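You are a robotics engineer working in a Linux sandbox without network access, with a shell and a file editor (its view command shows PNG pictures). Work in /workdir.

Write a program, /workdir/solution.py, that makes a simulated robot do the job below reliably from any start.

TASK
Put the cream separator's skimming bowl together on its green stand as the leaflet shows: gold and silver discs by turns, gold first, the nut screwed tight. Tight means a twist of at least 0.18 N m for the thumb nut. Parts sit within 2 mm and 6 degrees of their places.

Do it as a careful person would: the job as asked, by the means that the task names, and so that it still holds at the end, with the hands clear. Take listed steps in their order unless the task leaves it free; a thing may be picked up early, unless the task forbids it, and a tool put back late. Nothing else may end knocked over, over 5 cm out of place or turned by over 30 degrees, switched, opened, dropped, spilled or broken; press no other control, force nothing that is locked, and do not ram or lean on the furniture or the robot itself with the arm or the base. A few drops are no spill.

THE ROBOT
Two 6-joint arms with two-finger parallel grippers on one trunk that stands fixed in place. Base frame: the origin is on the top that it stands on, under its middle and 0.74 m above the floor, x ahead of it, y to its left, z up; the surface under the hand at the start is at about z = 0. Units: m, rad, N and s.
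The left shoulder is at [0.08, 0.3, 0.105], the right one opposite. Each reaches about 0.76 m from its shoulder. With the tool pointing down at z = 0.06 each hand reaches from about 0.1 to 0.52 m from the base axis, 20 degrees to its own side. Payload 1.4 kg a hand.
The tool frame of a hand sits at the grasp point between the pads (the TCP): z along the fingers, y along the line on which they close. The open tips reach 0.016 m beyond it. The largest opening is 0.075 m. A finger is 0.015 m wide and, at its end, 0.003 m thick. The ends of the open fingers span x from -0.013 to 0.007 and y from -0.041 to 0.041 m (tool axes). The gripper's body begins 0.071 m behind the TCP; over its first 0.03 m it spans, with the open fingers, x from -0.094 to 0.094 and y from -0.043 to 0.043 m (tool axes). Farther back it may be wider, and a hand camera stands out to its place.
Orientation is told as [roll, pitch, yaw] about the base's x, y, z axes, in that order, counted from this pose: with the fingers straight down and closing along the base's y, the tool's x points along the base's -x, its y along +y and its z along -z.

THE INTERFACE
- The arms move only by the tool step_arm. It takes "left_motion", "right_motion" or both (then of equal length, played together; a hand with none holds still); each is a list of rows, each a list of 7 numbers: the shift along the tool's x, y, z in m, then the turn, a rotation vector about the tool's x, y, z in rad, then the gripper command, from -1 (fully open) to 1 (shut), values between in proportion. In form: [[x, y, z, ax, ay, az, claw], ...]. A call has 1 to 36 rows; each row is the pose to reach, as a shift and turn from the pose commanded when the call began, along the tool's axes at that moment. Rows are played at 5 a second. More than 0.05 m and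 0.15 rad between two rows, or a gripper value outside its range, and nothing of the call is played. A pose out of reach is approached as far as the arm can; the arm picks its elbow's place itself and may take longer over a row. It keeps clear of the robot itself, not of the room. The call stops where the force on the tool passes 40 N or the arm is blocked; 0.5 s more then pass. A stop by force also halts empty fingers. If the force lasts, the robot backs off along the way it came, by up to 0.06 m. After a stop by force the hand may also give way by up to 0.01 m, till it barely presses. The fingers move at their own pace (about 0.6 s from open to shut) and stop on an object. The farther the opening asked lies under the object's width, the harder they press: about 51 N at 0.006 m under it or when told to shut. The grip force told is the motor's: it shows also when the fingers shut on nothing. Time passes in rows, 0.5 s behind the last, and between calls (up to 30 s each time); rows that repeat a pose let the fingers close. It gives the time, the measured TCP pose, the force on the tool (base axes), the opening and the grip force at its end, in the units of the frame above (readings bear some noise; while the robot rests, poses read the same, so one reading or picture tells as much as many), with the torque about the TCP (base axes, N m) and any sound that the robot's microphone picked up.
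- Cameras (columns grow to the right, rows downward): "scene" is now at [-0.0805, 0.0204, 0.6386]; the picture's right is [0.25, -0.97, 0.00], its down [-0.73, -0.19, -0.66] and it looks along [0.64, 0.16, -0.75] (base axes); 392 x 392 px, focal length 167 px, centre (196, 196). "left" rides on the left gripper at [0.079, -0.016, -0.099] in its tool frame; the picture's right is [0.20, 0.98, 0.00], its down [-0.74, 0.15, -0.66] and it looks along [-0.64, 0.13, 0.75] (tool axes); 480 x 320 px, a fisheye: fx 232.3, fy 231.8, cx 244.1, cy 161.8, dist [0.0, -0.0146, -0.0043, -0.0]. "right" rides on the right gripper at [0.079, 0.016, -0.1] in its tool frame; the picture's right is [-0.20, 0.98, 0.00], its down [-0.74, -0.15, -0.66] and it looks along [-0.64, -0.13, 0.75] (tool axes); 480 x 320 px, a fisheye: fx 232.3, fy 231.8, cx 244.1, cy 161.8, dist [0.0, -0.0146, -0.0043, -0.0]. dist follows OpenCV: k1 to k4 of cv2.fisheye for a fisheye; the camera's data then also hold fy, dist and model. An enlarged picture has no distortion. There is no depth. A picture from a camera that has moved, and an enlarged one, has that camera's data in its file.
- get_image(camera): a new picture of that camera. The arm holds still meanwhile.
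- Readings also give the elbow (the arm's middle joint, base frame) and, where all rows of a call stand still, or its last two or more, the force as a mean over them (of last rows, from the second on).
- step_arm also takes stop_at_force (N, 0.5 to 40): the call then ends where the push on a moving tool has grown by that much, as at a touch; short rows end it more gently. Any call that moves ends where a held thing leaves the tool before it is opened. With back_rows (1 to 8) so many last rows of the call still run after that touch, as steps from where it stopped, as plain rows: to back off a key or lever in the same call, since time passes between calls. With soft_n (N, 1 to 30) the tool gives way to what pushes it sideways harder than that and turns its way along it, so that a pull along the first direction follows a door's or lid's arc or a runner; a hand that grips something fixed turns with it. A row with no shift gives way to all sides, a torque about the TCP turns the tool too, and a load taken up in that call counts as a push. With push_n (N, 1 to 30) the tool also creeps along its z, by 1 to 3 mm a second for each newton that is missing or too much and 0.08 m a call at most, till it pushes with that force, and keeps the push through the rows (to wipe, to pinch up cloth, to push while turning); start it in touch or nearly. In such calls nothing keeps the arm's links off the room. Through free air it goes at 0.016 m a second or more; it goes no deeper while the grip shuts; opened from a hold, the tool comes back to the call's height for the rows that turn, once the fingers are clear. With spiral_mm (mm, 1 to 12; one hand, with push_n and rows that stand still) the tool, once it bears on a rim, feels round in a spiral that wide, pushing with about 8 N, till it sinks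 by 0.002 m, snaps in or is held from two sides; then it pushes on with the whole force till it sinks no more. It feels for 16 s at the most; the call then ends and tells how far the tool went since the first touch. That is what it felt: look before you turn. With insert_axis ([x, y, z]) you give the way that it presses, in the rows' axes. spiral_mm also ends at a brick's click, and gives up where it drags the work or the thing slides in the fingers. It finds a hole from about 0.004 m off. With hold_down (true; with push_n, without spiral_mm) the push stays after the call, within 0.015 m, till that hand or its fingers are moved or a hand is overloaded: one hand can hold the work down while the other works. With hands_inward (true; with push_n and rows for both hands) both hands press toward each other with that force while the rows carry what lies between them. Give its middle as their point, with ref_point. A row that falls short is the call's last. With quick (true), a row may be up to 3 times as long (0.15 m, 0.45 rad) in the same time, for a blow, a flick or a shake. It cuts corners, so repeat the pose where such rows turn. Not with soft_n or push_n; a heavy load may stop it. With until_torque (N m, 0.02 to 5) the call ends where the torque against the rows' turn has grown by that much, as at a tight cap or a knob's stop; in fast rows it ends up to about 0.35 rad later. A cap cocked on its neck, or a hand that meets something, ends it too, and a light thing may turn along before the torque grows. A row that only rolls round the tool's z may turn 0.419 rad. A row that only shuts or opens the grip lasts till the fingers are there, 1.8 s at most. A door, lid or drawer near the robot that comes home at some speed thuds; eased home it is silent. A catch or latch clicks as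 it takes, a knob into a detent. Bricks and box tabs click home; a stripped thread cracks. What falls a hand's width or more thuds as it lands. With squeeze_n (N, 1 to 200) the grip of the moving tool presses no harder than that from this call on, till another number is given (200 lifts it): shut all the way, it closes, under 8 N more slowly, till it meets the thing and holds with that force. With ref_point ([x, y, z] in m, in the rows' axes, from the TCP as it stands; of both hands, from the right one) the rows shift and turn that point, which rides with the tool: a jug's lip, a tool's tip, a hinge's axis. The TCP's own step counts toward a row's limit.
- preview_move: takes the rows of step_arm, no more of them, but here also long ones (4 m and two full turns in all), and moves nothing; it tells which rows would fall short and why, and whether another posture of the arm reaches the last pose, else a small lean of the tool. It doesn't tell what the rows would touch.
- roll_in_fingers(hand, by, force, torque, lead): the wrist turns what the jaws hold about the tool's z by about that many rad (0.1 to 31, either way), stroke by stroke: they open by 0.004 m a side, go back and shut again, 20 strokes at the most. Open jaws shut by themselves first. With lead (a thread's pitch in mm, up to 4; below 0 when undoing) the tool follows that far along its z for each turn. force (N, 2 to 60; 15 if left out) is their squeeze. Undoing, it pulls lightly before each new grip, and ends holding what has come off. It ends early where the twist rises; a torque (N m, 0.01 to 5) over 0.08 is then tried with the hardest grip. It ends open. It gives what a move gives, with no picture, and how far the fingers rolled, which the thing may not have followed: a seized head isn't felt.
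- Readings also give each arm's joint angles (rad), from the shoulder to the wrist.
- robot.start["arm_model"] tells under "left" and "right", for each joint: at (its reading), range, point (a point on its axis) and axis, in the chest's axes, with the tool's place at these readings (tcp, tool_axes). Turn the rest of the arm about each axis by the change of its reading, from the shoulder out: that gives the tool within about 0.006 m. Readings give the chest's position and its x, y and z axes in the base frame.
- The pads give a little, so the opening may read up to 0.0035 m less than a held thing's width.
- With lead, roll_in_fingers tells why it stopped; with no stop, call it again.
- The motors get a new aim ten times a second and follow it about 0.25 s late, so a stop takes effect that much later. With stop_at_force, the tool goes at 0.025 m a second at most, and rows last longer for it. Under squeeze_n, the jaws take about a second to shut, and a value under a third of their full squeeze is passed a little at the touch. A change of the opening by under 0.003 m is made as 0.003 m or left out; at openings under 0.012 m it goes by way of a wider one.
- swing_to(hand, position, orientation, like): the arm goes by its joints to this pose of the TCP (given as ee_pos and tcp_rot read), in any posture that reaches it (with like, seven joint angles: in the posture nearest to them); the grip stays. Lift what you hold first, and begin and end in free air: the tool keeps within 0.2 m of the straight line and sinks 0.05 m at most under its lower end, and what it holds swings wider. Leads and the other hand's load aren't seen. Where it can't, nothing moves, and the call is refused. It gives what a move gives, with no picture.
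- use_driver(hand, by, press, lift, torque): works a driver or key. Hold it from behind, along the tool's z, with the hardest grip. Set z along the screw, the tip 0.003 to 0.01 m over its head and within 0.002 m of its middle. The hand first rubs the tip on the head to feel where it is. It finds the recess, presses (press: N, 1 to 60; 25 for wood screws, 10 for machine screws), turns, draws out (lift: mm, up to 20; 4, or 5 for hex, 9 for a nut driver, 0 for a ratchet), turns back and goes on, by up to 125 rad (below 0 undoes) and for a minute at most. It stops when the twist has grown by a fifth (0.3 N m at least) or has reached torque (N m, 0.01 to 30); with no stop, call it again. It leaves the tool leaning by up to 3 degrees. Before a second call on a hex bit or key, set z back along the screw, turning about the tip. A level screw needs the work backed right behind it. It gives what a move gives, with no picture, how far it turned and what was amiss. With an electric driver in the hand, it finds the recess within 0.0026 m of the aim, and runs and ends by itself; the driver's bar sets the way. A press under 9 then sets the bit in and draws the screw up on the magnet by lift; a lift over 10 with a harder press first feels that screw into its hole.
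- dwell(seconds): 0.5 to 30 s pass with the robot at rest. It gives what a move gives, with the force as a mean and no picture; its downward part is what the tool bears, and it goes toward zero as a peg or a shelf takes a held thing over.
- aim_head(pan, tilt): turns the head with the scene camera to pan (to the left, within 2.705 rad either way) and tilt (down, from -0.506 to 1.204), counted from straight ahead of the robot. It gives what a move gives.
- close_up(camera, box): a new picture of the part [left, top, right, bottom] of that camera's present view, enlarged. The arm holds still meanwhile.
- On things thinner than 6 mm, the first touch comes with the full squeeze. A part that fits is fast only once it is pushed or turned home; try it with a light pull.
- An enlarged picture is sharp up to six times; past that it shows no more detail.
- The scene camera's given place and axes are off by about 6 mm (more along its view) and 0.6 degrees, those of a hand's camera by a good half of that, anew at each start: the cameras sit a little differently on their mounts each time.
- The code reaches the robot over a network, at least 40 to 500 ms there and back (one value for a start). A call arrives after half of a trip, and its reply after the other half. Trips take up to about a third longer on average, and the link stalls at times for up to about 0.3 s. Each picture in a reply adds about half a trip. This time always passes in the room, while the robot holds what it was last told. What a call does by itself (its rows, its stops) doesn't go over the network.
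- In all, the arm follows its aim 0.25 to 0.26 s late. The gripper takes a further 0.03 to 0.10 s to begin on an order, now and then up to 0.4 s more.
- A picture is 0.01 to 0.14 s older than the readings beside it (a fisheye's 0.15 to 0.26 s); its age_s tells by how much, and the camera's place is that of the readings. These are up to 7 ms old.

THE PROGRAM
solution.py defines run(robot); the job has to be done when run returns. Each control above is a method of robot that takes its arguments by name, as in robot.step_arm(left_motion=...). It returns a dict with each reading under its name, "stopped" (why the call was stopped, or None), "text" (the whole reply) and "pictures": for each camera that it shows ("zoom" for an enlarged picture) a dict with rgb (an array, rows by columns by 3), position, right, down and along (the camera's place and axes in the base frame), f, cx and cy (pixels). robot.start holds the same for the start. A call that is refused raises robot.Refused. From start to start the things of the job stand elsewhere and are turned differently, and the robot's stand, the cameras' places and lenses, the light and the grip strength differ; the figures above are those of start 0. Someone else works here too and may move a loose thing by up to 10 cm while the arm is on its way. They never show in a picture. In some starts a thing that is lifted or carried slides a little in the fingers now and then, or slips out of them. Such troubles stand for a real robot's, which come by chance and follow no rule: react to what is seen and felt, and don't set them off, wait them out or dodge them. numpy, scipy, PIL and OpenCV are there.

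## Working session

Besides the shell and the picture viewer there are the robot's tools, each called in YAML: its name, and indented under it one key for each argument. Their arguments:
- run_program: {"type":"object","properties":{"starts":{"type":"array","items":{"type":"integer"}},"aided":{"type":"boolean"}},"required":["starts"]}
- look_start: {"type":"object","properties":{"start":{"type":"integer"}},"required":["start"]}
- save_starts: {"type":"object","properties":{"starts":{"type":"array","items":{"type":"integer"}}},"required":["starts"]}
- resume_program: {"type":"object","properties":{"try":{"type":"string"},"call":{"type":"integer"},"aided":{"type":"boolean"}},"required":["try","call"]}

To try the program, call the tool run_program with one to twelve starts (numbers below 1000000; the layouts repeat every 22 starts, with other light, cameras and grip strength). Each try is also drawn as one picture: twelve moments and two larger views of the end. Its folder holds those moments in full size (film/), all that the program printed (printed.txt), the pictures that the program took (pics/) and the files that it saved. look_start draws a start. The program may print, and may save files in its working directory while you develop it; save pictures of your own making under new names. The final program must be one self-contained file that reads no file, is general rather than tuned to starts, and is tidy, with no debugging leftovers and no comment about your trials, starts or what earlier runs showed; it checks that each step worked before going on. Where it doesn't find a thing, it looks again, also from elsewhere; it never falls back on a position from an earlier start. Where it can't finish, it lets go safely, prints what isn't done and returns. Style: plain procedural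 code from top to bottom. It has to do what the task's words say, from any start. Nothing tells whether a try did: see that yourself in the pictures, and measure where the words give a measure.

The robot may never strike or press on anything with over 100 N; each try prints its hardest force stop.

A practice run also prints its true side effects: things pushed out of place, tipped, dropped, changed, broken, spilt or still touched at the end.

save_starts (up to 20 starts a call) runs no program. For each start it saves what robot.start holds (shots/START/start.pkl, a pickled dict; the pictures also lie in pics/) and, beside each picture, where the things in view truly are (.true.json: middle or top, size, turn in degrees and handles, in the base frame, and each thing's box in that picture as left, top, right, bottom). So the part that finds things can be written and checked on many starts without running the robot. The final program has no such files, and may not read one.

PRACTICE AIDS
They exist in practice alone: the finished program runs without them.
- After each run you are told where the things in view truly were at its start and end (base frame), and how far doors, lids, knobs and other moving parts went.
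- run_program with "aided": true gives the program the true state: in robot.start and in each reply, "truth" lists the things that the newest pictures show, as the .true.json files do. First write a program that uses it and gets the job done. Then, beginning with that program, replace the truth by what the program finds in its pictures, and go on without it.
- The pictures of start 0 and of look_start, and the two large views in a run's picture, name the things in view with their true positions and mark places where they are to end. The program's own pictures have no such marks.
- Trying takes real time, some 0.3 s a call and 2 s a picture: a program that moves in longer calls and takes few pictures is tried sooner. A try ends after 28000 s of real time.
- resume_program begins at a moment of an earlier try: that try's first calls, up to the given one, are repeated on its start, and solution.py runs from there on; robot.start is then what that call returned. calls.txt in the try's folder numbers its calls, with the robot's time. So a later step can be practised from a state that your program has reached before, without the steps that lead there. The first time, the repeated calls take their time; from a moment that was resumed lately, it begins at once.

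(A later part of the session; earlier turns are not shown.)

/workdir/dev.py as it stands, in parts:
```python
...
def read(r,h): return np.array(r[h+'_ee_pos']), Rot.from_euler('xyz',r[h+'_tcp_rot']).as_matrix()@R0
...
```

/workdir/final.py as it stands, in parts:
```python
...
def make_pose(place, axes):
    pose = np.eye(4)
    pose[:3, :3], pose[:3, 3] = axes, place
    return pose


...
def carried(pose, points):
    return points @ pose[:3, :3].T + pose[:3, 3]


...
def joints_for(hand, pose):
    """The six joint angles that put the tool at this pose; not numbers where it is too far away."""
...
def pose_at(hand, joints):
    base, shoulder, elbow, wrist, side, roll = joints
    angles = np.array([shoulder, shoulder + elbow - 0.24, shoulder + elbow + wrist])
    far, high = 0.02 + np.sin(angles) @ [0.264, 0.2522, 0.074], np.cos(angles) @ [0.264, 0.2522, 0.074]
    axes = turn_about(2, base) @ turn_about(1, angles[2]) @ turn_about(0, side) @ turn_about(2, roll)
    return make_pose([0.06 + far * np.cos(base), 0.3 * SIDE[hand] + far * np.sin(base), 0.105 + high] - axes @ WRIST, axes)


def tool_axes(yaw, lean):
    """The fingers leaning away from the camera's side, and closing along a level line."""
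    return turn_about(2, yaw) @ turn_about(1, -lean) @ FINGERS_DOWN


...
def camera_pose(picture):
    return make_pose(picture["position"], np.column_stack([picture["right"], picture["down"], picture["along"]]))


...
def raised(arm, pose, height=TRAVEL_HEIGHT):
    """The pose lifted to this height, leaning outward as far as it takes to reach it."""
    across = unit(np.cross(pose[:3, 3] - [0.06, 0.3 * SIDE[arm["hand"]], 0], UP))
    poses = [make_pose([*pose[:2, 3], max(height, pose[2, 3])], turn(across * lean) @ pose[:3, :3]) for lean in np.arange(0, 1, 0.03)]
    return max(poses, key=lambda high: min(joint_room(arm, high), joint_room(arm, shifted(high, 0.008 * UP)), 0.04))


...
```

View /workdir/tmp/b.png

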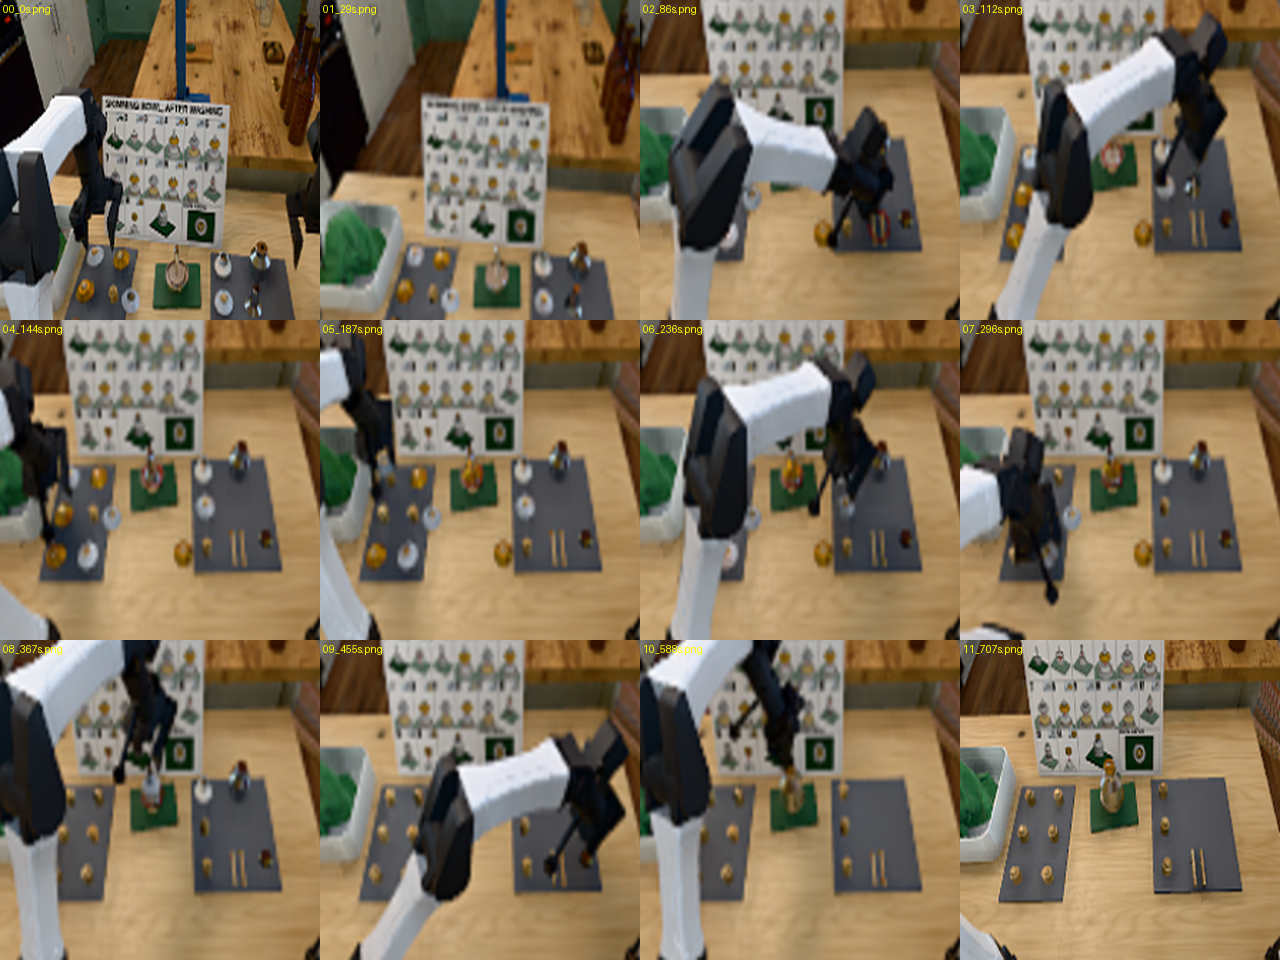

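View /workdir/tmp/a.png

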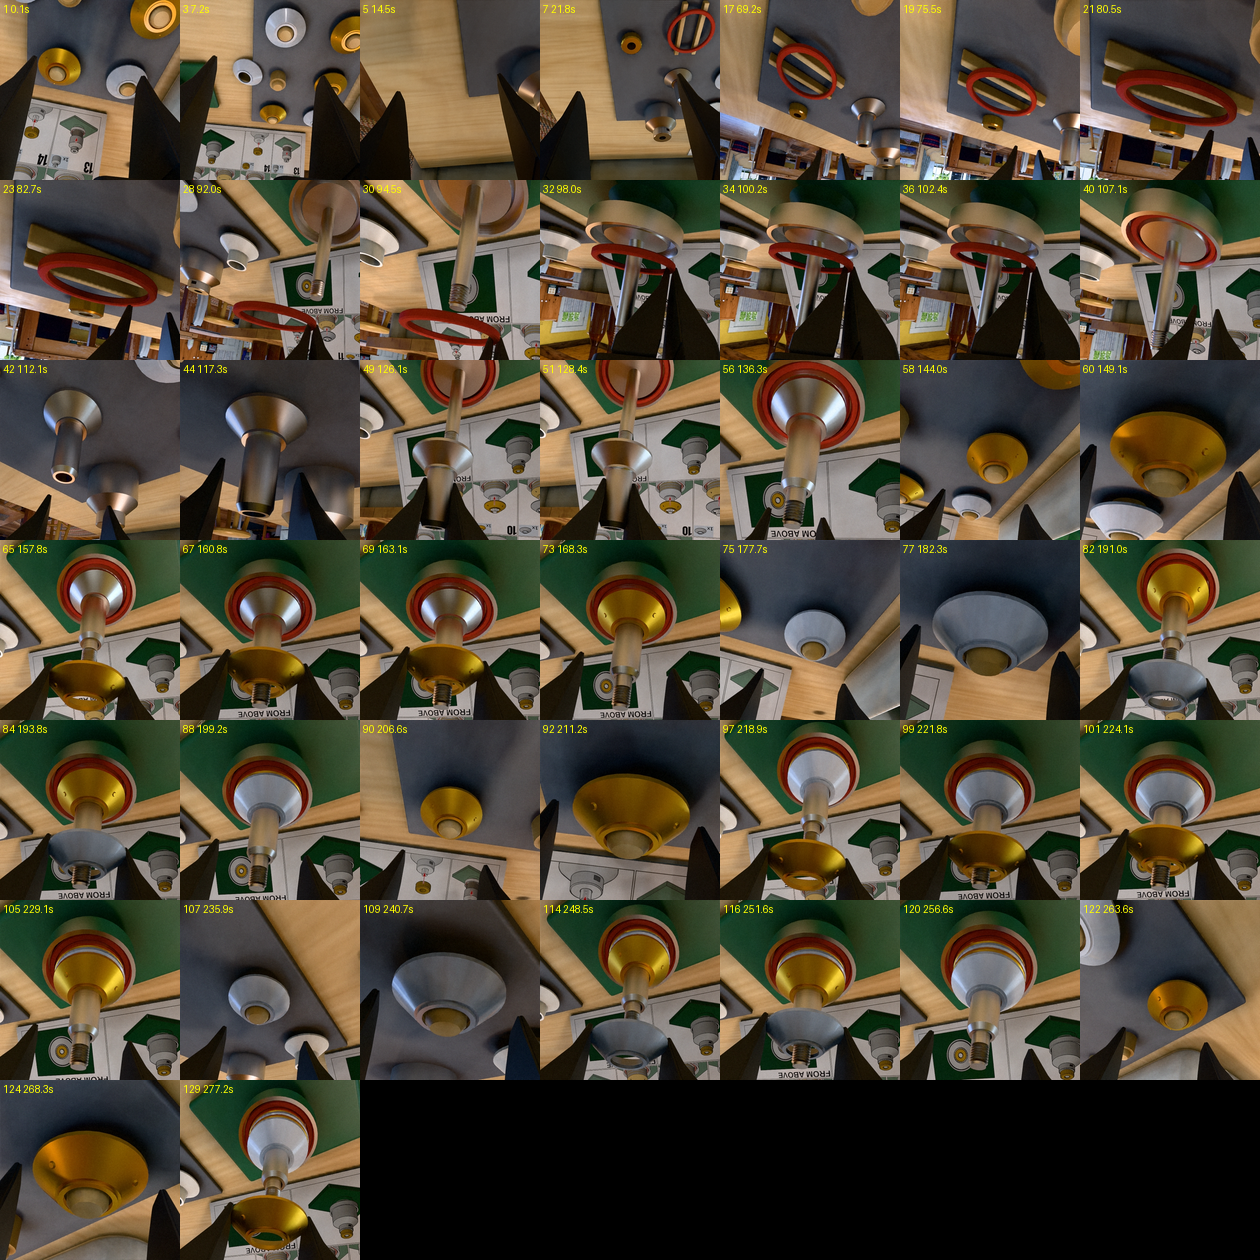

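View /workdir/runs/028_start79/film.png

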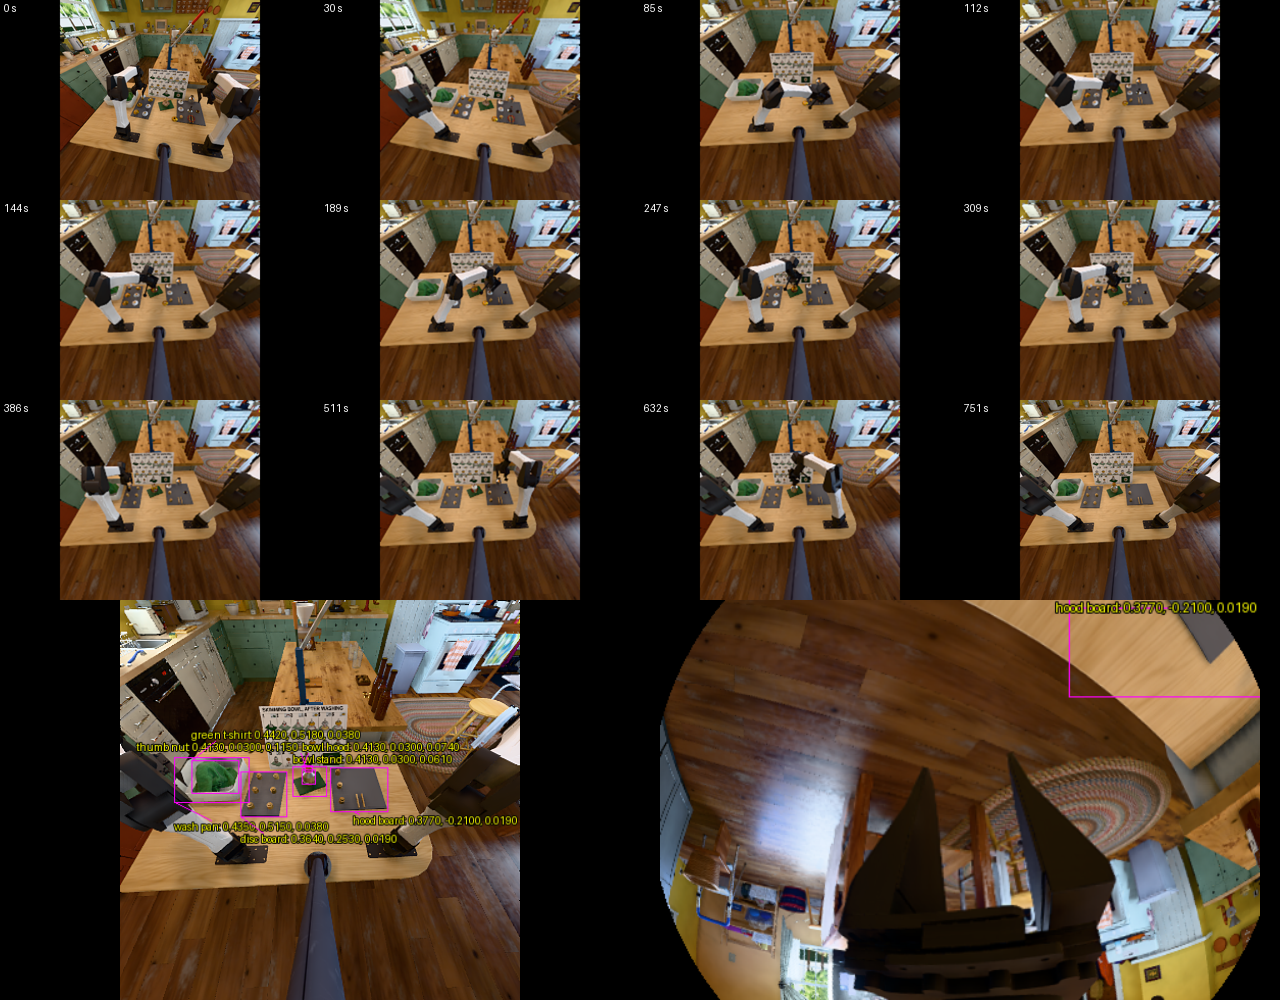

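View /workdir/runs/028_start72/film.png

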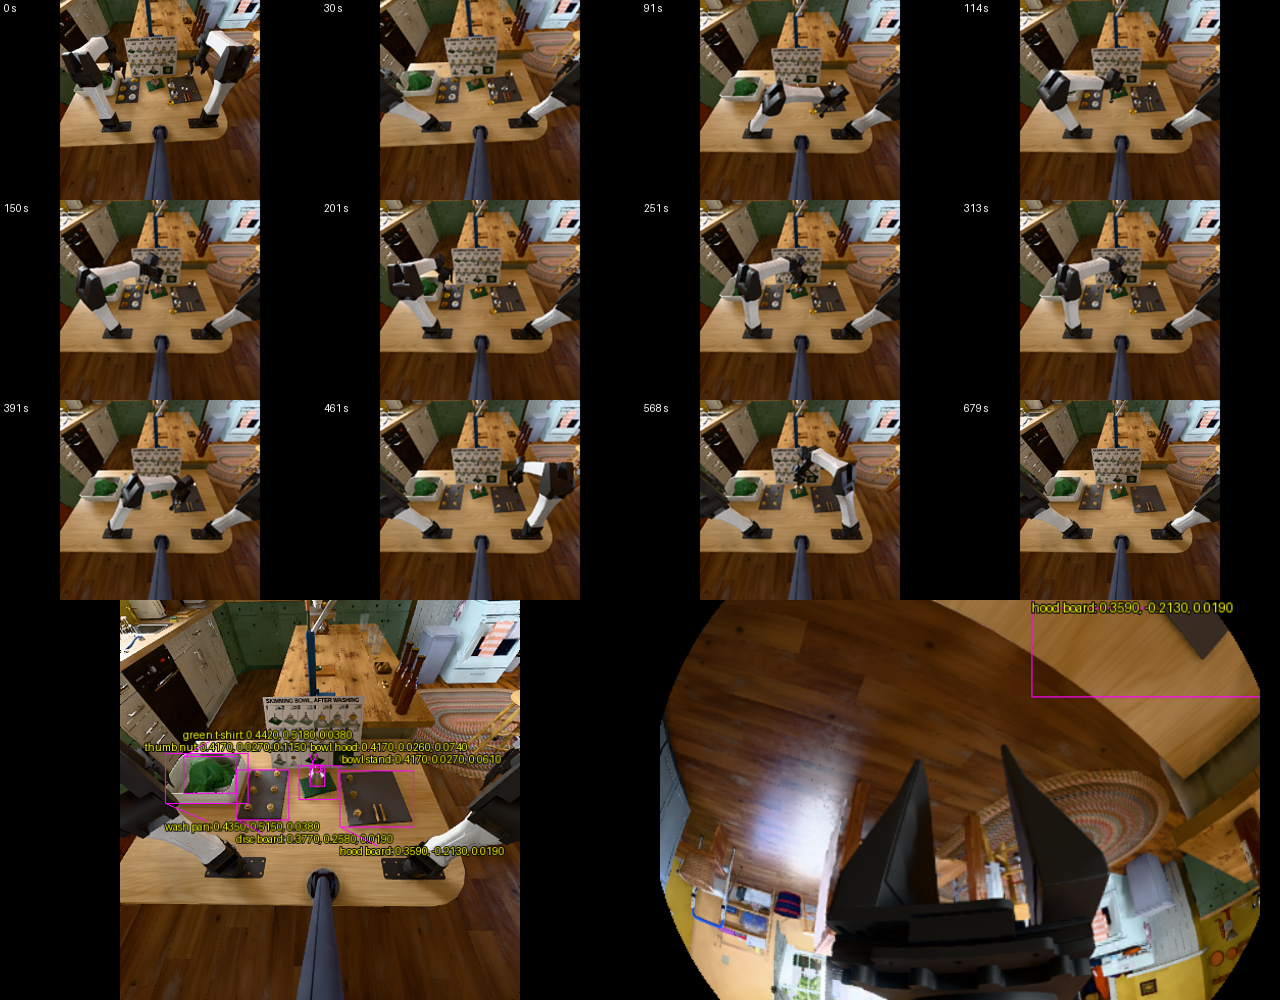

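View /workdir/runs/028_start41/film.png

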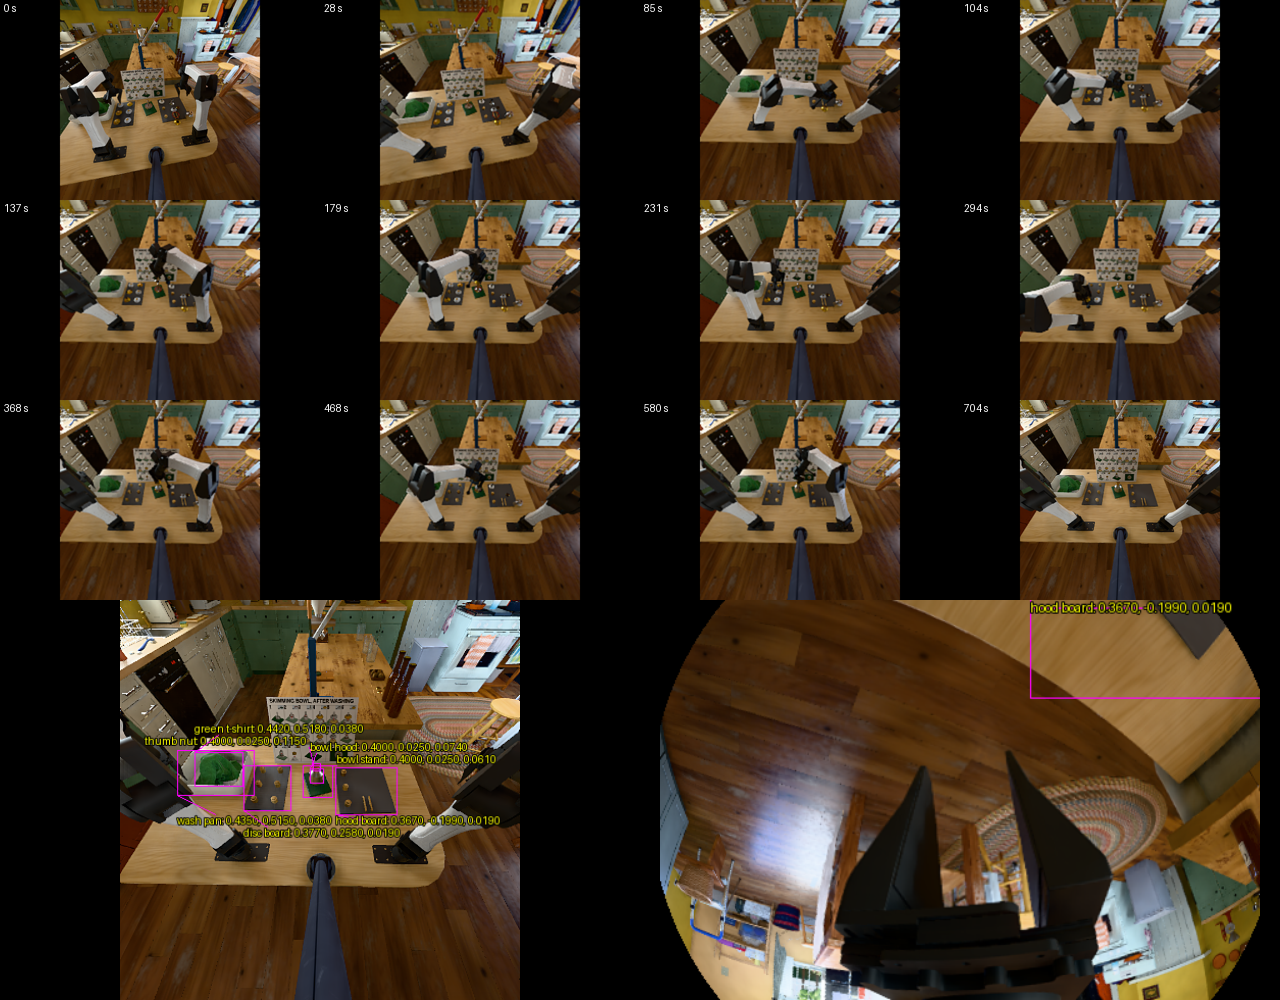

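```bash
cd /workdir; cat src/a_head.py src/b_geom.py; sed -n 1,30p runs/028_start38/calls.txt | tr '\n' ';'; ls runs/028_start38; cat runs/028_start38/pics/*_zoom.json | head -c 600
```

```text
"""Puts the cream separator's skimming bowl together on its stand.

Every part is a body of revolution. Its profile is laid on the edges in the pictures: in the head's to learn what
lies where, in a hand's to bring the fingers to a part and the part onto the spindle.
"""
import itertools
from contextlib import suppress

import cv2
import numpy as np
from scipy.ndimage import maximum_filter
from scipy.optimize import least_squares
from scipy.spatial import ConvexHull
from scipy.spatial.transform import Rotation

UP = np.array([0.0, 0.0, 1.0])

# The leaflet's steps: the kind of part, a disc's metal, and the height of the part's seat over the table.
DISC_SEATS = 0.044 + 0.00345 * np.arange(9)
STEPS = [("ring", None, 0.036), ("distributor", None, 0.041),
         *[("disc", metal, seat) for metal, seat in zip(("gold", "silver") * 4, DISC_SEATS)],
         ("divider", None, DISC_SEATS[8]), ("hood", None, 0.041), ("nut", None, 0.108)]

# Profiles from the foot upward: radius and height in mm, and how clearly that circle shows as an edge.
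PROFILES = {
    "disc": [(27, 0, 1), (27, 2, 1), (15, 14, .5), (13.5, 14, .5), (13.5, 15.6, .7), (11, 15.6, 1), (11, 12, .4),
             (15, 12, .5), (27, 0, 0)],
    "divider": [(27, 0, 1), (27, 2, 1), (15, 14, .5), (13.5, 14, .5), (13.5, 30, 1), (11, 30, 1), (11, 12, .4),
                (15, 12, .5), (27, 0, 0)],
    "distributor": [(0, 0, 0), (24.5, 0, .5), (24.5, 1.5, 1), (13.2, 13.2, .7), (13.2, 14.8, .7), (10.5, 14.8, .7),
                    (10.5, 53.9, 1), (8.4, 57.9, 1), (6.4, 57.9, 1), (6.4, 5, 0), (0, 5, 0)],
    "hood": [(0, 0, 0), (31.5, 0, 1), (31.5, 38, 1), (17.5, 52, 1), (17.5, 66, 1), (16.5, 67, 1), (6.5, 67, 1),
             (6.5, 40, 0), (0, 40, 0)],
    "nut": [(0, 0, 0), (13.2, 0, .3), (14.7, 1.5, .5), (14.7, 12.4, .5), (13.2, 14, 1), (6.15, 14, 1), (6.15, 1, 0),
            (0, 1, 0)],
    "ring": [(28.1, 0, 1), (31.2, 0, 1), (32, .8, 1), (32, 4.2, 1), (31.2, 5, .5), (28.1, 5, .5), (27.3, 4.2, 1),
             (27.3, .8, 1), (28.1, 0, 0)],
    "peg": [(0, 0, 0), (13, 0, 1), (13, 22, 1), (9.8, 22, .5), (9.8, 26, .3), (6.5, 30, 1), (0, 30, 0)],
    "stand": [(0, 31, 0), (36, 31, 1), (36, 44, 1), (33.2, 44, 1), (32.4, 36, .5), (26.4, 36, .5), (24.5, 41, 1),
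              (5.95, 41, 1), (5.95, 107, .3), (5.95, 118.2, 0), (4.9, 121, 1), (0, 121, 0)],
}
SPINDLE_TOP = 0.121
THREAD_TOP = 0.118
THREAD_PITCH = 0.00175
BOARD_TOP = 0.008

# The arms: which side each stands on, the wrist in the tool's frame, and the joints' ranges.
SIDE = {"left": 1, "right": -1}
WRIST = np.array([-0.044, 0, -0.1663])
LOWEST = np.array([-2.5, -1.536, 0.4, -1.536, -1.536, -2.059])
HIGHEST = np.array([2.5, 2.059, 3.054, 1.536, 1.536, 2.059])
FINGERS_DOWN = np.diag([-1.0, 1.0, -1.0])
WIDEST = 0.075
TRAVEL_HEIGHT = 0.16

# The wrist's joints follow later than the others and are led by this part of a row. A fine move ends by turning the
# joints through their play, always the same way: by a short drop, and by these angles, which leave the tips in place.
WRIST_LEAD = np.array([0, 0, 0, 0.45, 0.45, 0.45])
PLAY = np.array([0.012, 0, 0, 0, 0.035, 0.035])

# How far the joints come to rest short of their aim: as a rule, and at the most under a load.
USUAL_LAG = np.array([0.001, 0, 0, -0.009, 0.007, 0.007])
MOST_LAG = np.array([0.025, 0.025, 0.03, 0.07, 0.03, 0.025])

# A finger in the tool's frame (mm): the outline of its tip as x, thickness, z, and its sections as z, x from, x to,
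# thickness. The corner is the point of the tip that is lowest when the tool leans outward.
FINGERTIP = np.array([(-19.46, 0, 0), (-5.95, 0, 15.28), (-4.79, 0, 16), (5, 0, 16), (6.07, 1.87, 15.67),
                      (5.9, 2.82, 14.99), (5.7, 7.37, -10)])
FINGER = np.array([(16, -5, 6, 2.8), (8, -13, 6, 4.2), (0, -19.5, 6, 5.6), (-10, -28, 6, 8), (-20, -37, 6, 12),
                   (-30, -46, 6, 16), (-44, -58, 6, 22), (-58, -70, 6, 27)])
CORNER = np.array([0.0055, 0.0, 0.016])


class Trouble(Exception):
    """A step has not gone as it should; the text tells how."""


def require(condition, otherwise):
    if not condition:
        raise Trouble(otherwise)


# ---------------------------------------------------------------- geometry

def unit(v):
    return v / np.linalg.norm(v, axis=-1, keepdims=True)


def turn(rotvec):
    return Rotation.from_rotvec(rotvec).as_matrix()


def turn_about(index, angle):
    """A turn about the x, y or z axis."""
    axes = np.eye(3)
    i, j = (index + 1) % 3, (index + 2) % 3
    axes[i, i] = axes[j, j] = np.cos(angle)
    axes[j, i], axes[i, j] = np.sin(angle), -np.sin(angle)
    return axes


def frame_about(axis, toward):
    """Axes whose z is axis and whose x points as nearly as possible along toward."""
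    y = unit(np.cross(axis, toward))
    return np.column_stack([np.cross(y, axis), y, axis])


def make_pose(place, axes):
    pose = np.eye(4)
    pose[:3, :3], pose[:3, 3] = axes, place
    return pose


def shifted(pose, shift):
    return make_pose(pose[:3, 3] + shift, pose[:3, :3])


def step_between(start, end):
    """The shift and the turn from one pose to another, along the first one's axes."""
    step = np.linalg.inv(start) @ end
    return np.r_[step[:3, 3], Rotation.from_matrix(step[:3, :3]).as_rotvec()]


def carried(pose, points):
    return points @ pose[:3, :3].T + pose[:3, 3]


def make_body(kind, foot, axis=UP):
    return {"kind": kind, "shape": PROFILES[kind], "foot": np.array(foot, float), "axis": axis}


def moved(pose, body):
    return dict(body, foot=carried(pose, body["foot"]), axis=pose[:3, :3] @ body["axis"])


def tilt_of(body):
    return np.arccos(np.clip(body["axis"][2], -1, 1))


def is_fallen(body):
    return tilt_of(body) > 0.4


def leaning(axis, tilt, count):
    """So many directions all round that lean from this axis by the tilt; only one where they all are the same."""
    angles = np.arange(count if np.sin(tilt) > 0.01 else 1) * 2 * np.pi / count
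    return [frame_about(axis, [1, 0.01, 0]) @ turn_about(2, angle) @ turn_about(1, tilt) @ UP for angle in angles]


def surface_points(body, count=12):
    """Points on the circles of the body's profile."""
    angles = np.arange(count) * 2 * np.pi / count
    points = [(r * np.cos(a), r * np.sin(a), z) for r, z, weight in body["shape"] if weight > 0 for a in angles]
    return np.array(points) * 1e-3 @ frame_about(body["axis"], [1, 0.01, 0]).T + body["foot"]


# ---------------------------------------------------------------- the arms

def joints_for(hand, pose):
    """The six joint angles that put the tool at this pose; not numbers where it is too far away."""
    wrist = carried(pose, WRIST) - [0.06, 0.3 * SIDE[hand], 0.105]
    base = np.arctan2(wrist[1], wrist[0])
    axes = turn_about(2, -base) @ pose[:3, :3]
    pitch = np.arctan2(axes[0, 2], axes[2, 2]) % (2 * np.pi)
    far, high = np.hypot(wrist[0], wrist[1]) - 0.074 * np.sin(pitch) - 0.02, wrist[2] - 0.074 * np.cos(pitch)
    cos = (far ** 2 + high ** 2 - 0.264 ** 2 - 0.2522 ** 2) / (2 * 0.264 * 0.2522)
    bend = np.arccos(cos) if abs(cos) <= 1 else np.nan
    shoulder = np.arctan2(far, high) - np.arctan2(0.2522 * np.sin(bend), 0.264 + 0.2522 * cos)
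    return np.array([base, shoulder, bend + 0.24, pitch - shoulder - bend - 0.24, -np.arcsin(axes[1, 2]),
                     np.arctan2(axes[1, 0], axes[1, 1])])


def pose_at(hand, joints):
    base, shoulder, elbow, wrist, side, roll = joints
    angles = np.array([shoulder, shoulder + elbow - 0.24, shoulder + elbow + wrist])
    far, high = 0.02 + np.sin(angles) @ [0.264, 0.2522, 0.074], np.cos(angles) @ [0.264, 0.2522, 0.074]
    axes = turn_about(2, base) @ turn_about(1, angles[2]) @ turn_about(0, side) @ turn_about(2, roll)
    return make_pose([0.06 + far * np.cos(base), 0.3 * SIDE[hand] + far * np.sin(base), 0.105 + high] - axes @ WRIST, axes)


def tool_axes(yaw, lean):
    """The fingers leaning away from the camera's side, and closing along a level line."""
    return turn_about(2, yaw) @ turn_about(1, -lean) @ FINGERS_DOWN


def outward_yaw(arm, place):
    return np.arctan2(place[1] - 0.3 * SIDE[arm["hand"]], place[0] - 0.06)


def motor_joints(arm, pose):
    return joints_for(arm["hand"], pose) - arm["offsets"]


def tool_pose(arm):
    """Where the tool is: the motors' reading, corrected by what the hand's camera has shown of their error."""
    return pose_at(arm["hand"], arm["joints"] + arm["offsets"])


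def joint_room(arm, pose):
    """How far the joints stay from their ends, and the camera from the arms' bases; below zero out of reach."""
    joints, camera = motor_joints(arm, pose), carried(pose, arm["mount"][:3, 3])
    apart = np.linalg.norm([camera[0] - 0.06, abs(camera[1]) - 0.3, max(0.0, camera[2] - 0.13)])
    return min(np.nan_to_num(np.minimum(joints - LOWEST, HIGHEST - joints), nan=-1.0).min(), 5 * (apart - 0.11))


def read_pose(reply, hand):
    return make_pose(reply[hand + "_ee_pos"], Rotation.from_euler("xyz", reply[hand + "_tcp_rot"]).as_matrix() @ FINGERS_DOWN)


def camera_pose(picture):
    return make_pose(picture["position"], np.column_stack([picture["right"], picture["down"], picture["along"]]))


def make_arm(robot, hand):
    pose, picture = read_pose(robot.start, hand), robot.start["pictures"][hand]
    mount = np.linalg.inv(pose) @ camera_pose(picture)
    return {"hand": hand, "joints": joints_for(hand, pose), "aim": pose, "offsets": np.zeros(6), "sightings": [],
            "given_mount": mount, "mount": mount, "lens": (picture["f"], np.array([picture["cx"], picture["cy"]])),
            "lag": USUAL_LAG, "settled": False, "stand": None, "held": None,
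            "opening": WIDEST, "width": robot.start[hand + "_gripper_width"], "force": 0.0, "torque": 0.0}


def small_steps(hand, path, stride):
    """The path through these joint angles, cut into steps that the tool can take in one row."""
    steps = [path[0]]
    for start, end in zip(path, path[1:]):
        for count in range(1, 100):
            leg = np.linspace(start, end, count + 1)
            sizes = np.array([step_between(pose_at(hand, a), pose_at(hand, b)) for a, b in zip(leg, leg[1:])])
            if np.linalg.norm(sizes[:, :3], axis=1).max() < stride and np.linalg.norm(sizes[:, 3:], axis=1).max() < 3 * stride:
                break
        steps += list(leg[1:])
    return np.array(steps)


def play_rows(robot, arm, path, **options):
    """Aims the motors at these joint angles, one after the other; tells whether a stop on torque ended that."""
    hand, arm["settled"] = arm["hand"], False
    for first in range(0, len(path), 36):
        poses = [pose_at(hand, joints) for joints in path[first:first + 36]]
        rows = [[*step_between(arm["aim"], pose), 1 - 2 * arm["opening"] / WIDEST] for pose in poses]
        try:
            reply = robot.step_arm(**{hand + "_motion": rows}, **options)
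        except robot.Refused as refusal:
            raise Trouble(str(refusal)) from refusal
        arm["aim"], arm["joints"] = poses[-1], joints_for(hand, read_pose(reply, hand))
        arm["width"], arm["force"] = reply[hand + "_gripper_width"], reply[hand + "_gripper_force"]
        arm["torque"] = reply[hand + "_wrist_torque"][2]
        if reply["stopped"] or "out of reach" in reply["text"]:
            arm["aim"] = read_pose(reply, hand)
            require("torque grew" in str(reply["stopped"]), reply["stopped"] or "a pose was out of reach")
            return True
    return False


def move_joints(robot, arm, goals, stride=0.04, **options):
    require(np.isfinite(goals).all(), "a pose was out of reach")
    path = small_steps(arm["hand"], [joints_for(arm["hand"], arm["aim"])] + [goal + arm["lag"] for goal in goals], stride)
    path = np.vstack([path, path[-1], path[-1]])
    path[1:-1] += WRIST_LEAD * (path[2:] - path[:-2]) / 2
    return play_rows(robot, arm, small_steps(arm["hand"], path[:-1], 0.147 if "quick" in options else 0.049)[1:], **options)


def move(robot, arm, poses, stride=0.04, **options):
    return move_joints(robot, arm, [motor_joints(arm, pose) for pose in poses], stride, **options)


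def settle_at(robot, arm, goal, through=()):
    """Comes to rest at the goal, with every joint at the same end of its play as always."""
    above = motor_joints(arm, shifted(goal, 0.007 * UP)) - PLAY
    move_joints(robot, arm, [motor_joints(arm, pose) for pose in through] + [above, above] + [motor_joints(arm, goal)] * 2)
    arm["settled"] = True


def set_fingers(robot, arm, opening, **options):
    arm["opening"] = opening
    play_rows(robot, arm, [joints_for(arm["hand"], arm["aim"])], **options)


def upright_line(start, end, step):
    """Poses that go straight up or down to the end from the start's height."""
    count = int(abs(end[2, 3] - start[2, 3]) / step) + 1
    return [shifted(end, UP * (start[2, 3] - end[2, 3]) * (1 - (k + 1) / count)) for k in range(count)]


def raised(arm, pose, height=TRAVEL_HEIGHT):
    """The pose lifted to this height, leaning outward as far as it takes to reach it."""
    across = unit(np.cross(pose[:3, 3] - [0.06, 0.3 * SIDE[arm["hand"]], 0], UP))
    poses = [make_pose([*pose[:2, 3], max(height, pose[2, 3])], turn(across * lean) @ pose[:3, :3]) for lean in np.arange(0, 1, 0.03)]
    return max(poses, key=lambda high: min(joint_room(arm, high), joint_room(arm, shifted(high, 0.008 * UP)), 0.04))


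def travel(robot, arm, goal, height=TRAVEL_HEIGHT):
    """Goes to the goal over the top of everything on the table."""
    here, arm["lag"] = tool_pose(arm), USUAL_LAG
    poses = [raised(arm, here, height)] if here[2, 3] < height - 0.01 else []
    poses += [raised(arm, goal, height)] if goal[2, 3] < height - 0.01 else []
    settle_at(robot, arm, goal, poses)


def rise(robot, arm, by):
    here = tool_pose(arm)
    move(robot, arm, [raised(arm, here, pose[2, 3]) for pose in upright_line(here, shifted(here, UP * by), 0.014)])


def park(robot, arm):
    """Takes the arm aside, out of the head's view and of the other arm's way."""
    rest = make_pose([0.24, 0.5 * SIDE[arm["hand"]], 0.2], tool_axes(0.85 * SIDE[arm["hand"]], 0.2))
    if np.linalg.norm(tool_pose(arm)[:3, 3] - rest[:3, 3]) > 0.04:
        travel(robot, arm, raised(arm, rest))
1 0.1 s close_up;2 7.0 s step_arm;3 7.2 s close_up;4 14.3 s step_arm;5 14.5 s close_up;6 21.6 s step_arm;7 21.8 s close_up;8 29.0 s step_arm;9 30.4 s aim_head;10 30.6 s close_up;11 30.9 s close_up;12 31.2 s close_up;13 31.5 s close_up;14 31.8 s close_up;15 32.1 s close_up;16 68.9 s step_arm;17 69.2 s close_up;18 75.3 s step_arm;19 75.5 s close_up;20 80.3 s step_arm;21 80.5 s close_up;22 82.5 s step_arm;23 82.7 s close_up;24 84.2 s step_arm;25 86.5 s step_arm;26 88.0 s step_arm;27 91.8 s step_arm;28 92.0 s close_up;29 94.3 s step_arm;30 94.5 s close_up;calls.txt
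film
film.png
pics
printed.txt
solution.py
{"position": [0.3198, 0.2803, 0.2218], "right": [-0.2098, 0.9777, -0.0096], "down": [0.7329, 0.1638, 0.6603], "along": [0.6472, 0.1315, -0.751], "f": 497.4, "cx": 245.6, "cy": 262.6, "age_s": 0.206}{"position": [0.1597, 0.2448, 0.2604], "right": [-0.0765, 0.9969, -0.0203], "down": [0.6797, 0.067, 0.7304], "along": [0.7295, 0.042, -0.6827], "f": 497.4, "cx": 245.6, "cy": 262.6, "age_s": 0.198}{"position": [0.3204, -0.281, 0.23], "right": [0.2107, 0.9775, 0.0087], "down": [0.7329, -0.1639, 0.6604], "along": [0.6469, -0.1327, -0.7509], "f": 499.2, "cx": 236.1, "cy": 267.4, "age_s": 0.227}{"positi
```

```bash
cd /workdir; cat > solution.py <<'E'
def run(robot):
    r = robot.get_image(camera="scene")
    print({k: r[k] for k in r if k.startswith("left_") and k[5:] in ("ee_pos", "tcp_rot", "elbow", "contact_force")})
    print([t for t in r["truth"] if "stand" in str(t)])
E
```

```text
(no output)
```

resume_program:
  try: "028_start38"
  call: 16
  aided: true

```text
start 38: the program ran to its end; ended at 69 s after 1 calls; force stops 0; side effects: none; picture: runs/029_start38/film.png
truly, at the start (base frame, m): bowl stand middle [0.415, 0.071, 0.061], turned -85.0 degrees; rubber ring middle [0.287, -0.164, 0.02], turned -90.0 degrees; distributor middle [0.382, -0.164, 0.037], turned -90.0 degrees; studded disc middle [0.278, 0.355, 0.026], turned -91.0 degrees; plain disc middle [0.366, 0.209, 0.014], turned 94.0 degrees; studded disc middle [0.457, 0.262, 0.026], turned -11.0 degrees; plain disc middle [0.277, 0.265, 0.026], turned 29.0 degrees; studded disc middle [0.285, -0.006, 0.008], turned 42.0 degrees; plain disc middle [0.458, 0.352, 0.026], turned 109.0 degrees; studded disc middle [0.368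, 0.353, 0.026], turned 149.0 degrees; plain disc middle [0.377, -0.074, 0.026], turned -170.0 degrees; dividing disc middle [0.467, -0.074, 0.033], turned -90.0 degrees; bowl hood middle [0.476, -0.19, 0.042], turned -126.0 degrees; thumb nut middle [0.303, -0.246, 0.015], turned 105.0 degrees; disc board middle [0.368, 0.308, 0.019], turned -91.0 degrees; hood board middle [0.377, -0.16, 0.019], turned -90.0 degrees
truly, at the end (base frame, m): bowl stand middle [0.441, 0.087, 0.061], turned -83.0 degrees; rubber ring middle [0.287, -0.164, 0.02], turned -90.0 degrees; studded disc middle [0.278, 0.355, 0.026], turned -91.0 degrees; plain disc middle [0.366, 0.209, 0.014], turned 94.0 degrees; studded disc middle [0.457, 0.262, 0.026], turned -11.0 degrees; plain disc middle [0.277, 0.265, 0.026], turned 29.0 degrees; studded disc middle [0.285, -0.006, 0.008], turned 42.0 degrees; plain disc middle [0.458, 0.352, 0.026], turned 109.0 degrees; studded disc middle [0.368, 0.353, 0.026], turned 149.0 degrees; plain disc middle [0.377, -0.074, 0.026], turned -170.0 degrees; dividing disc middle [0.467, -0.074, 0.033], turned -90.0 degrees; bowl hood middle [0.476, -0.19, 0.042], turned -126.0 degrees; thumb nut middle [0.303, -0.246, 0.015], turned 105.0 degrees; hood board middle [0.377, -0.16, 0.019], turned -90.0 degrees; bowl leaflet middle [0.627, 0.135, 0.133], turned -91.0 degrees
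{}
[{'name': 'bowl stand', 'centre': [0.441, 0.087, 0.061], 'size': [0.15, 0.11, 0.121], 'yaw': -83.0, 'tilt': 0, 'foot_top_z': [0.0, 0.121]}]
```

```bash
cd /workdir; cp final.py solution.py; python - <<'E'
import json,glob,numpy as np,importlib.util
import final as F
fs=sorted(glob.glob('runs/028_start38/pics/*_zoom.json'))
calls=[l.split() for l in open('runs/028_start38/calls.txt')]
cu=[int(c[0]) for c in calls if c[3]=='close_up']
m=dict(zip(cu,fs))
import os
print([f for f in sorted(os.listdir('runs/028_start38/pics'))][:12])
print(sorted(os.listdir('runs/029_start38')), sorted(os.listdir('runs/029_start38/pics')))
for c in (3,17,19,21): print(c,json.load(open(m[c])))
for f in sorted(glob.glob('runs/029_start38/pics/*.json')): print(f, open(f).read()[:400])
E
```

```text
['000_left.json', '000_left.png', '000_right.json', '000_right.png', '000_scene.json', '000_scene.png', '001_zoom.json', '001_zoom.png', '004_zoom.json', '004_zoom.png', '007_zoom.json', '007_zoom.png']
['calls.txt', 'film', 'film.png', 'pics', 'printed.txt', 'solution.py'] ['023_scene.json', '023_scene.png']
3 {'position': [0.1597, 0.2448, 0.2604], 'right': [-0.0765, 0.9969, -0.0203], 'down': [0.6797, 0.067, 0.7304], 'along': [0.7295, 0.042, -0.6827], 'f': 497.4, 'cx': 245.6, 'cy': 262.6, 'age_s': 0.198}
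17 {'position': [0.245, -0.0432, 0.1362], 'right': [0.8135, 0.5636, -0.1434], 'down': [0.1604, 0.0197, 0.9869], 'along': [0.5591, -0.8258, -0.0744], 'f': 341.1, 'cx': 299.3, 'cy': 462.7, 'age_s': 0.217}
19 {'position': [0.241, -0.0519, 0.0972], 'right': [0.8218, 0.5543, -0.1323], 'down': [0.1277, 0.0471, 0.9907], 'along': [0.5554, -0.831, -0.0321], 'f': 366.6, 'cx': 342.7, 'cy': 457.6, 'age_s': 0.206}
21 {'position': [0.2429, -0.0519, 0.0653], 'right': [0.8293, 0.5428, -0.1325], 'down': [0.1305, 0.0424, 0.9906], 'along': [0.5434, -0.8388, -0.0358], 'f': 607.7, 'cx': 405.2, 'cy': 462.1, 'age_s': 0.208}
runs/029_start38/pics/023_scene.json {"position": [-0.0879, -0.0013, 0.626], "right": [-0.0187, -0.9998, 0.0], "down": [-0.8475, 0.0158, -0.5306], "along": [0.5305, -0.0099, -0.8476], "f": 170.9, "cx": 196.0, "cy": 196.0, "age_s": 0.03}
```

View /workdir/runs/029_start38/film.png

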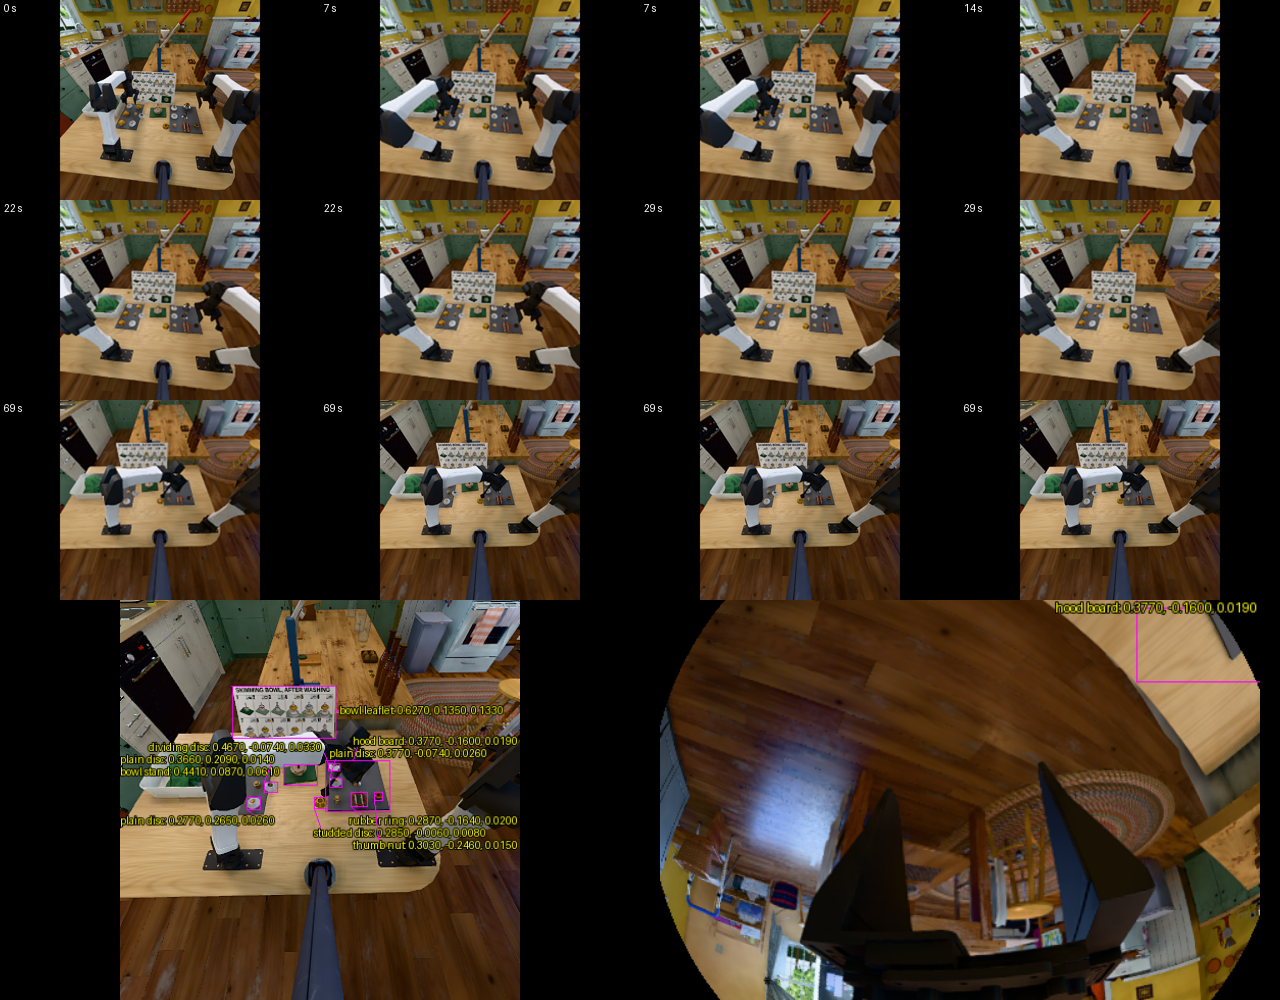

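```bash
cd /workdir; python - <<'E'
import json,glob,numpy as np
import final as F
j=json.load(open(sorted(glob.glob('runs/028_start38/pics/*_zoom.json'))[10]))
print(j['position'])
mount=F.make_pose([0.079,-0.016,-0.099],np.column_stack([[0.2,0.98,0],[-0.74,0.15,-0.66],[-0.64,0.13,0.75]]))
u,s,v=np.linalg.svd(mount[:3,:3]); mount[:3,:3]=u@v
cam=F.camera_pose({k:np.array(j[k]) for k in ('position','right','down','along')})
u,s,v=np.linalg.svd(cam[:3,:3]); cam[:3,:3]=u@v
goal=cam@np.linalg.inv(mount); print(goal.round(3))
rest=F.make_pose([0.24,0.5,0.2],F.tool_axes(0.85,0.2))
arm={"hand":"left","offsets":np.zeros(6),"mount":mount}
rest=F.raised(arm,rest)
way=[rest]+([F.raised(arm,goal)] if goal[2,3]<0.15 else [])+[goal]
js=[F.joints_for('left',p) for p in way]
pts=np.array([(0,y,0.016) for y in(-.041,.041)]+[(x,y,z) for x in(-.094,.094) for y in(-.043,.043) for z in(-.071,-.1)]+[(0.079,-0.016,-0.099)])
best=9
for a,b in zip(js,js[1:]):
    for t in np.linspace(0,1,41):
        p=F.pose_at('left',a+(b-a)*t); w=F.carried(p,pts)
        d=np.hypot(np.hypot(w[:,0]-.415,w[:,1]-.071),np.maximum(0,w[:,2]-.121))
        if d.min()<best: best=d.min(); at=(p[:3,3].round(3),w[d.argmin()].round(3))
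print(best,at)
E
```

```text
[0.245, -0.0432, 0.1362]
[[-0.316  0.895  0.316  0.316]
 [ 0.63   0.447 -0.635 -0.149]
 [-0.709 -0.002 -0.705  0.122]
 [ 0.     0.     0.     1.   ]]
0.04912925227952849 (array([0.46 , 0.112, 0.169]), array([0.449, 0.071, 0.156]))
```

```bash
cd /workdir; cmp solution.py final.py && echo same
```

```text
same
```

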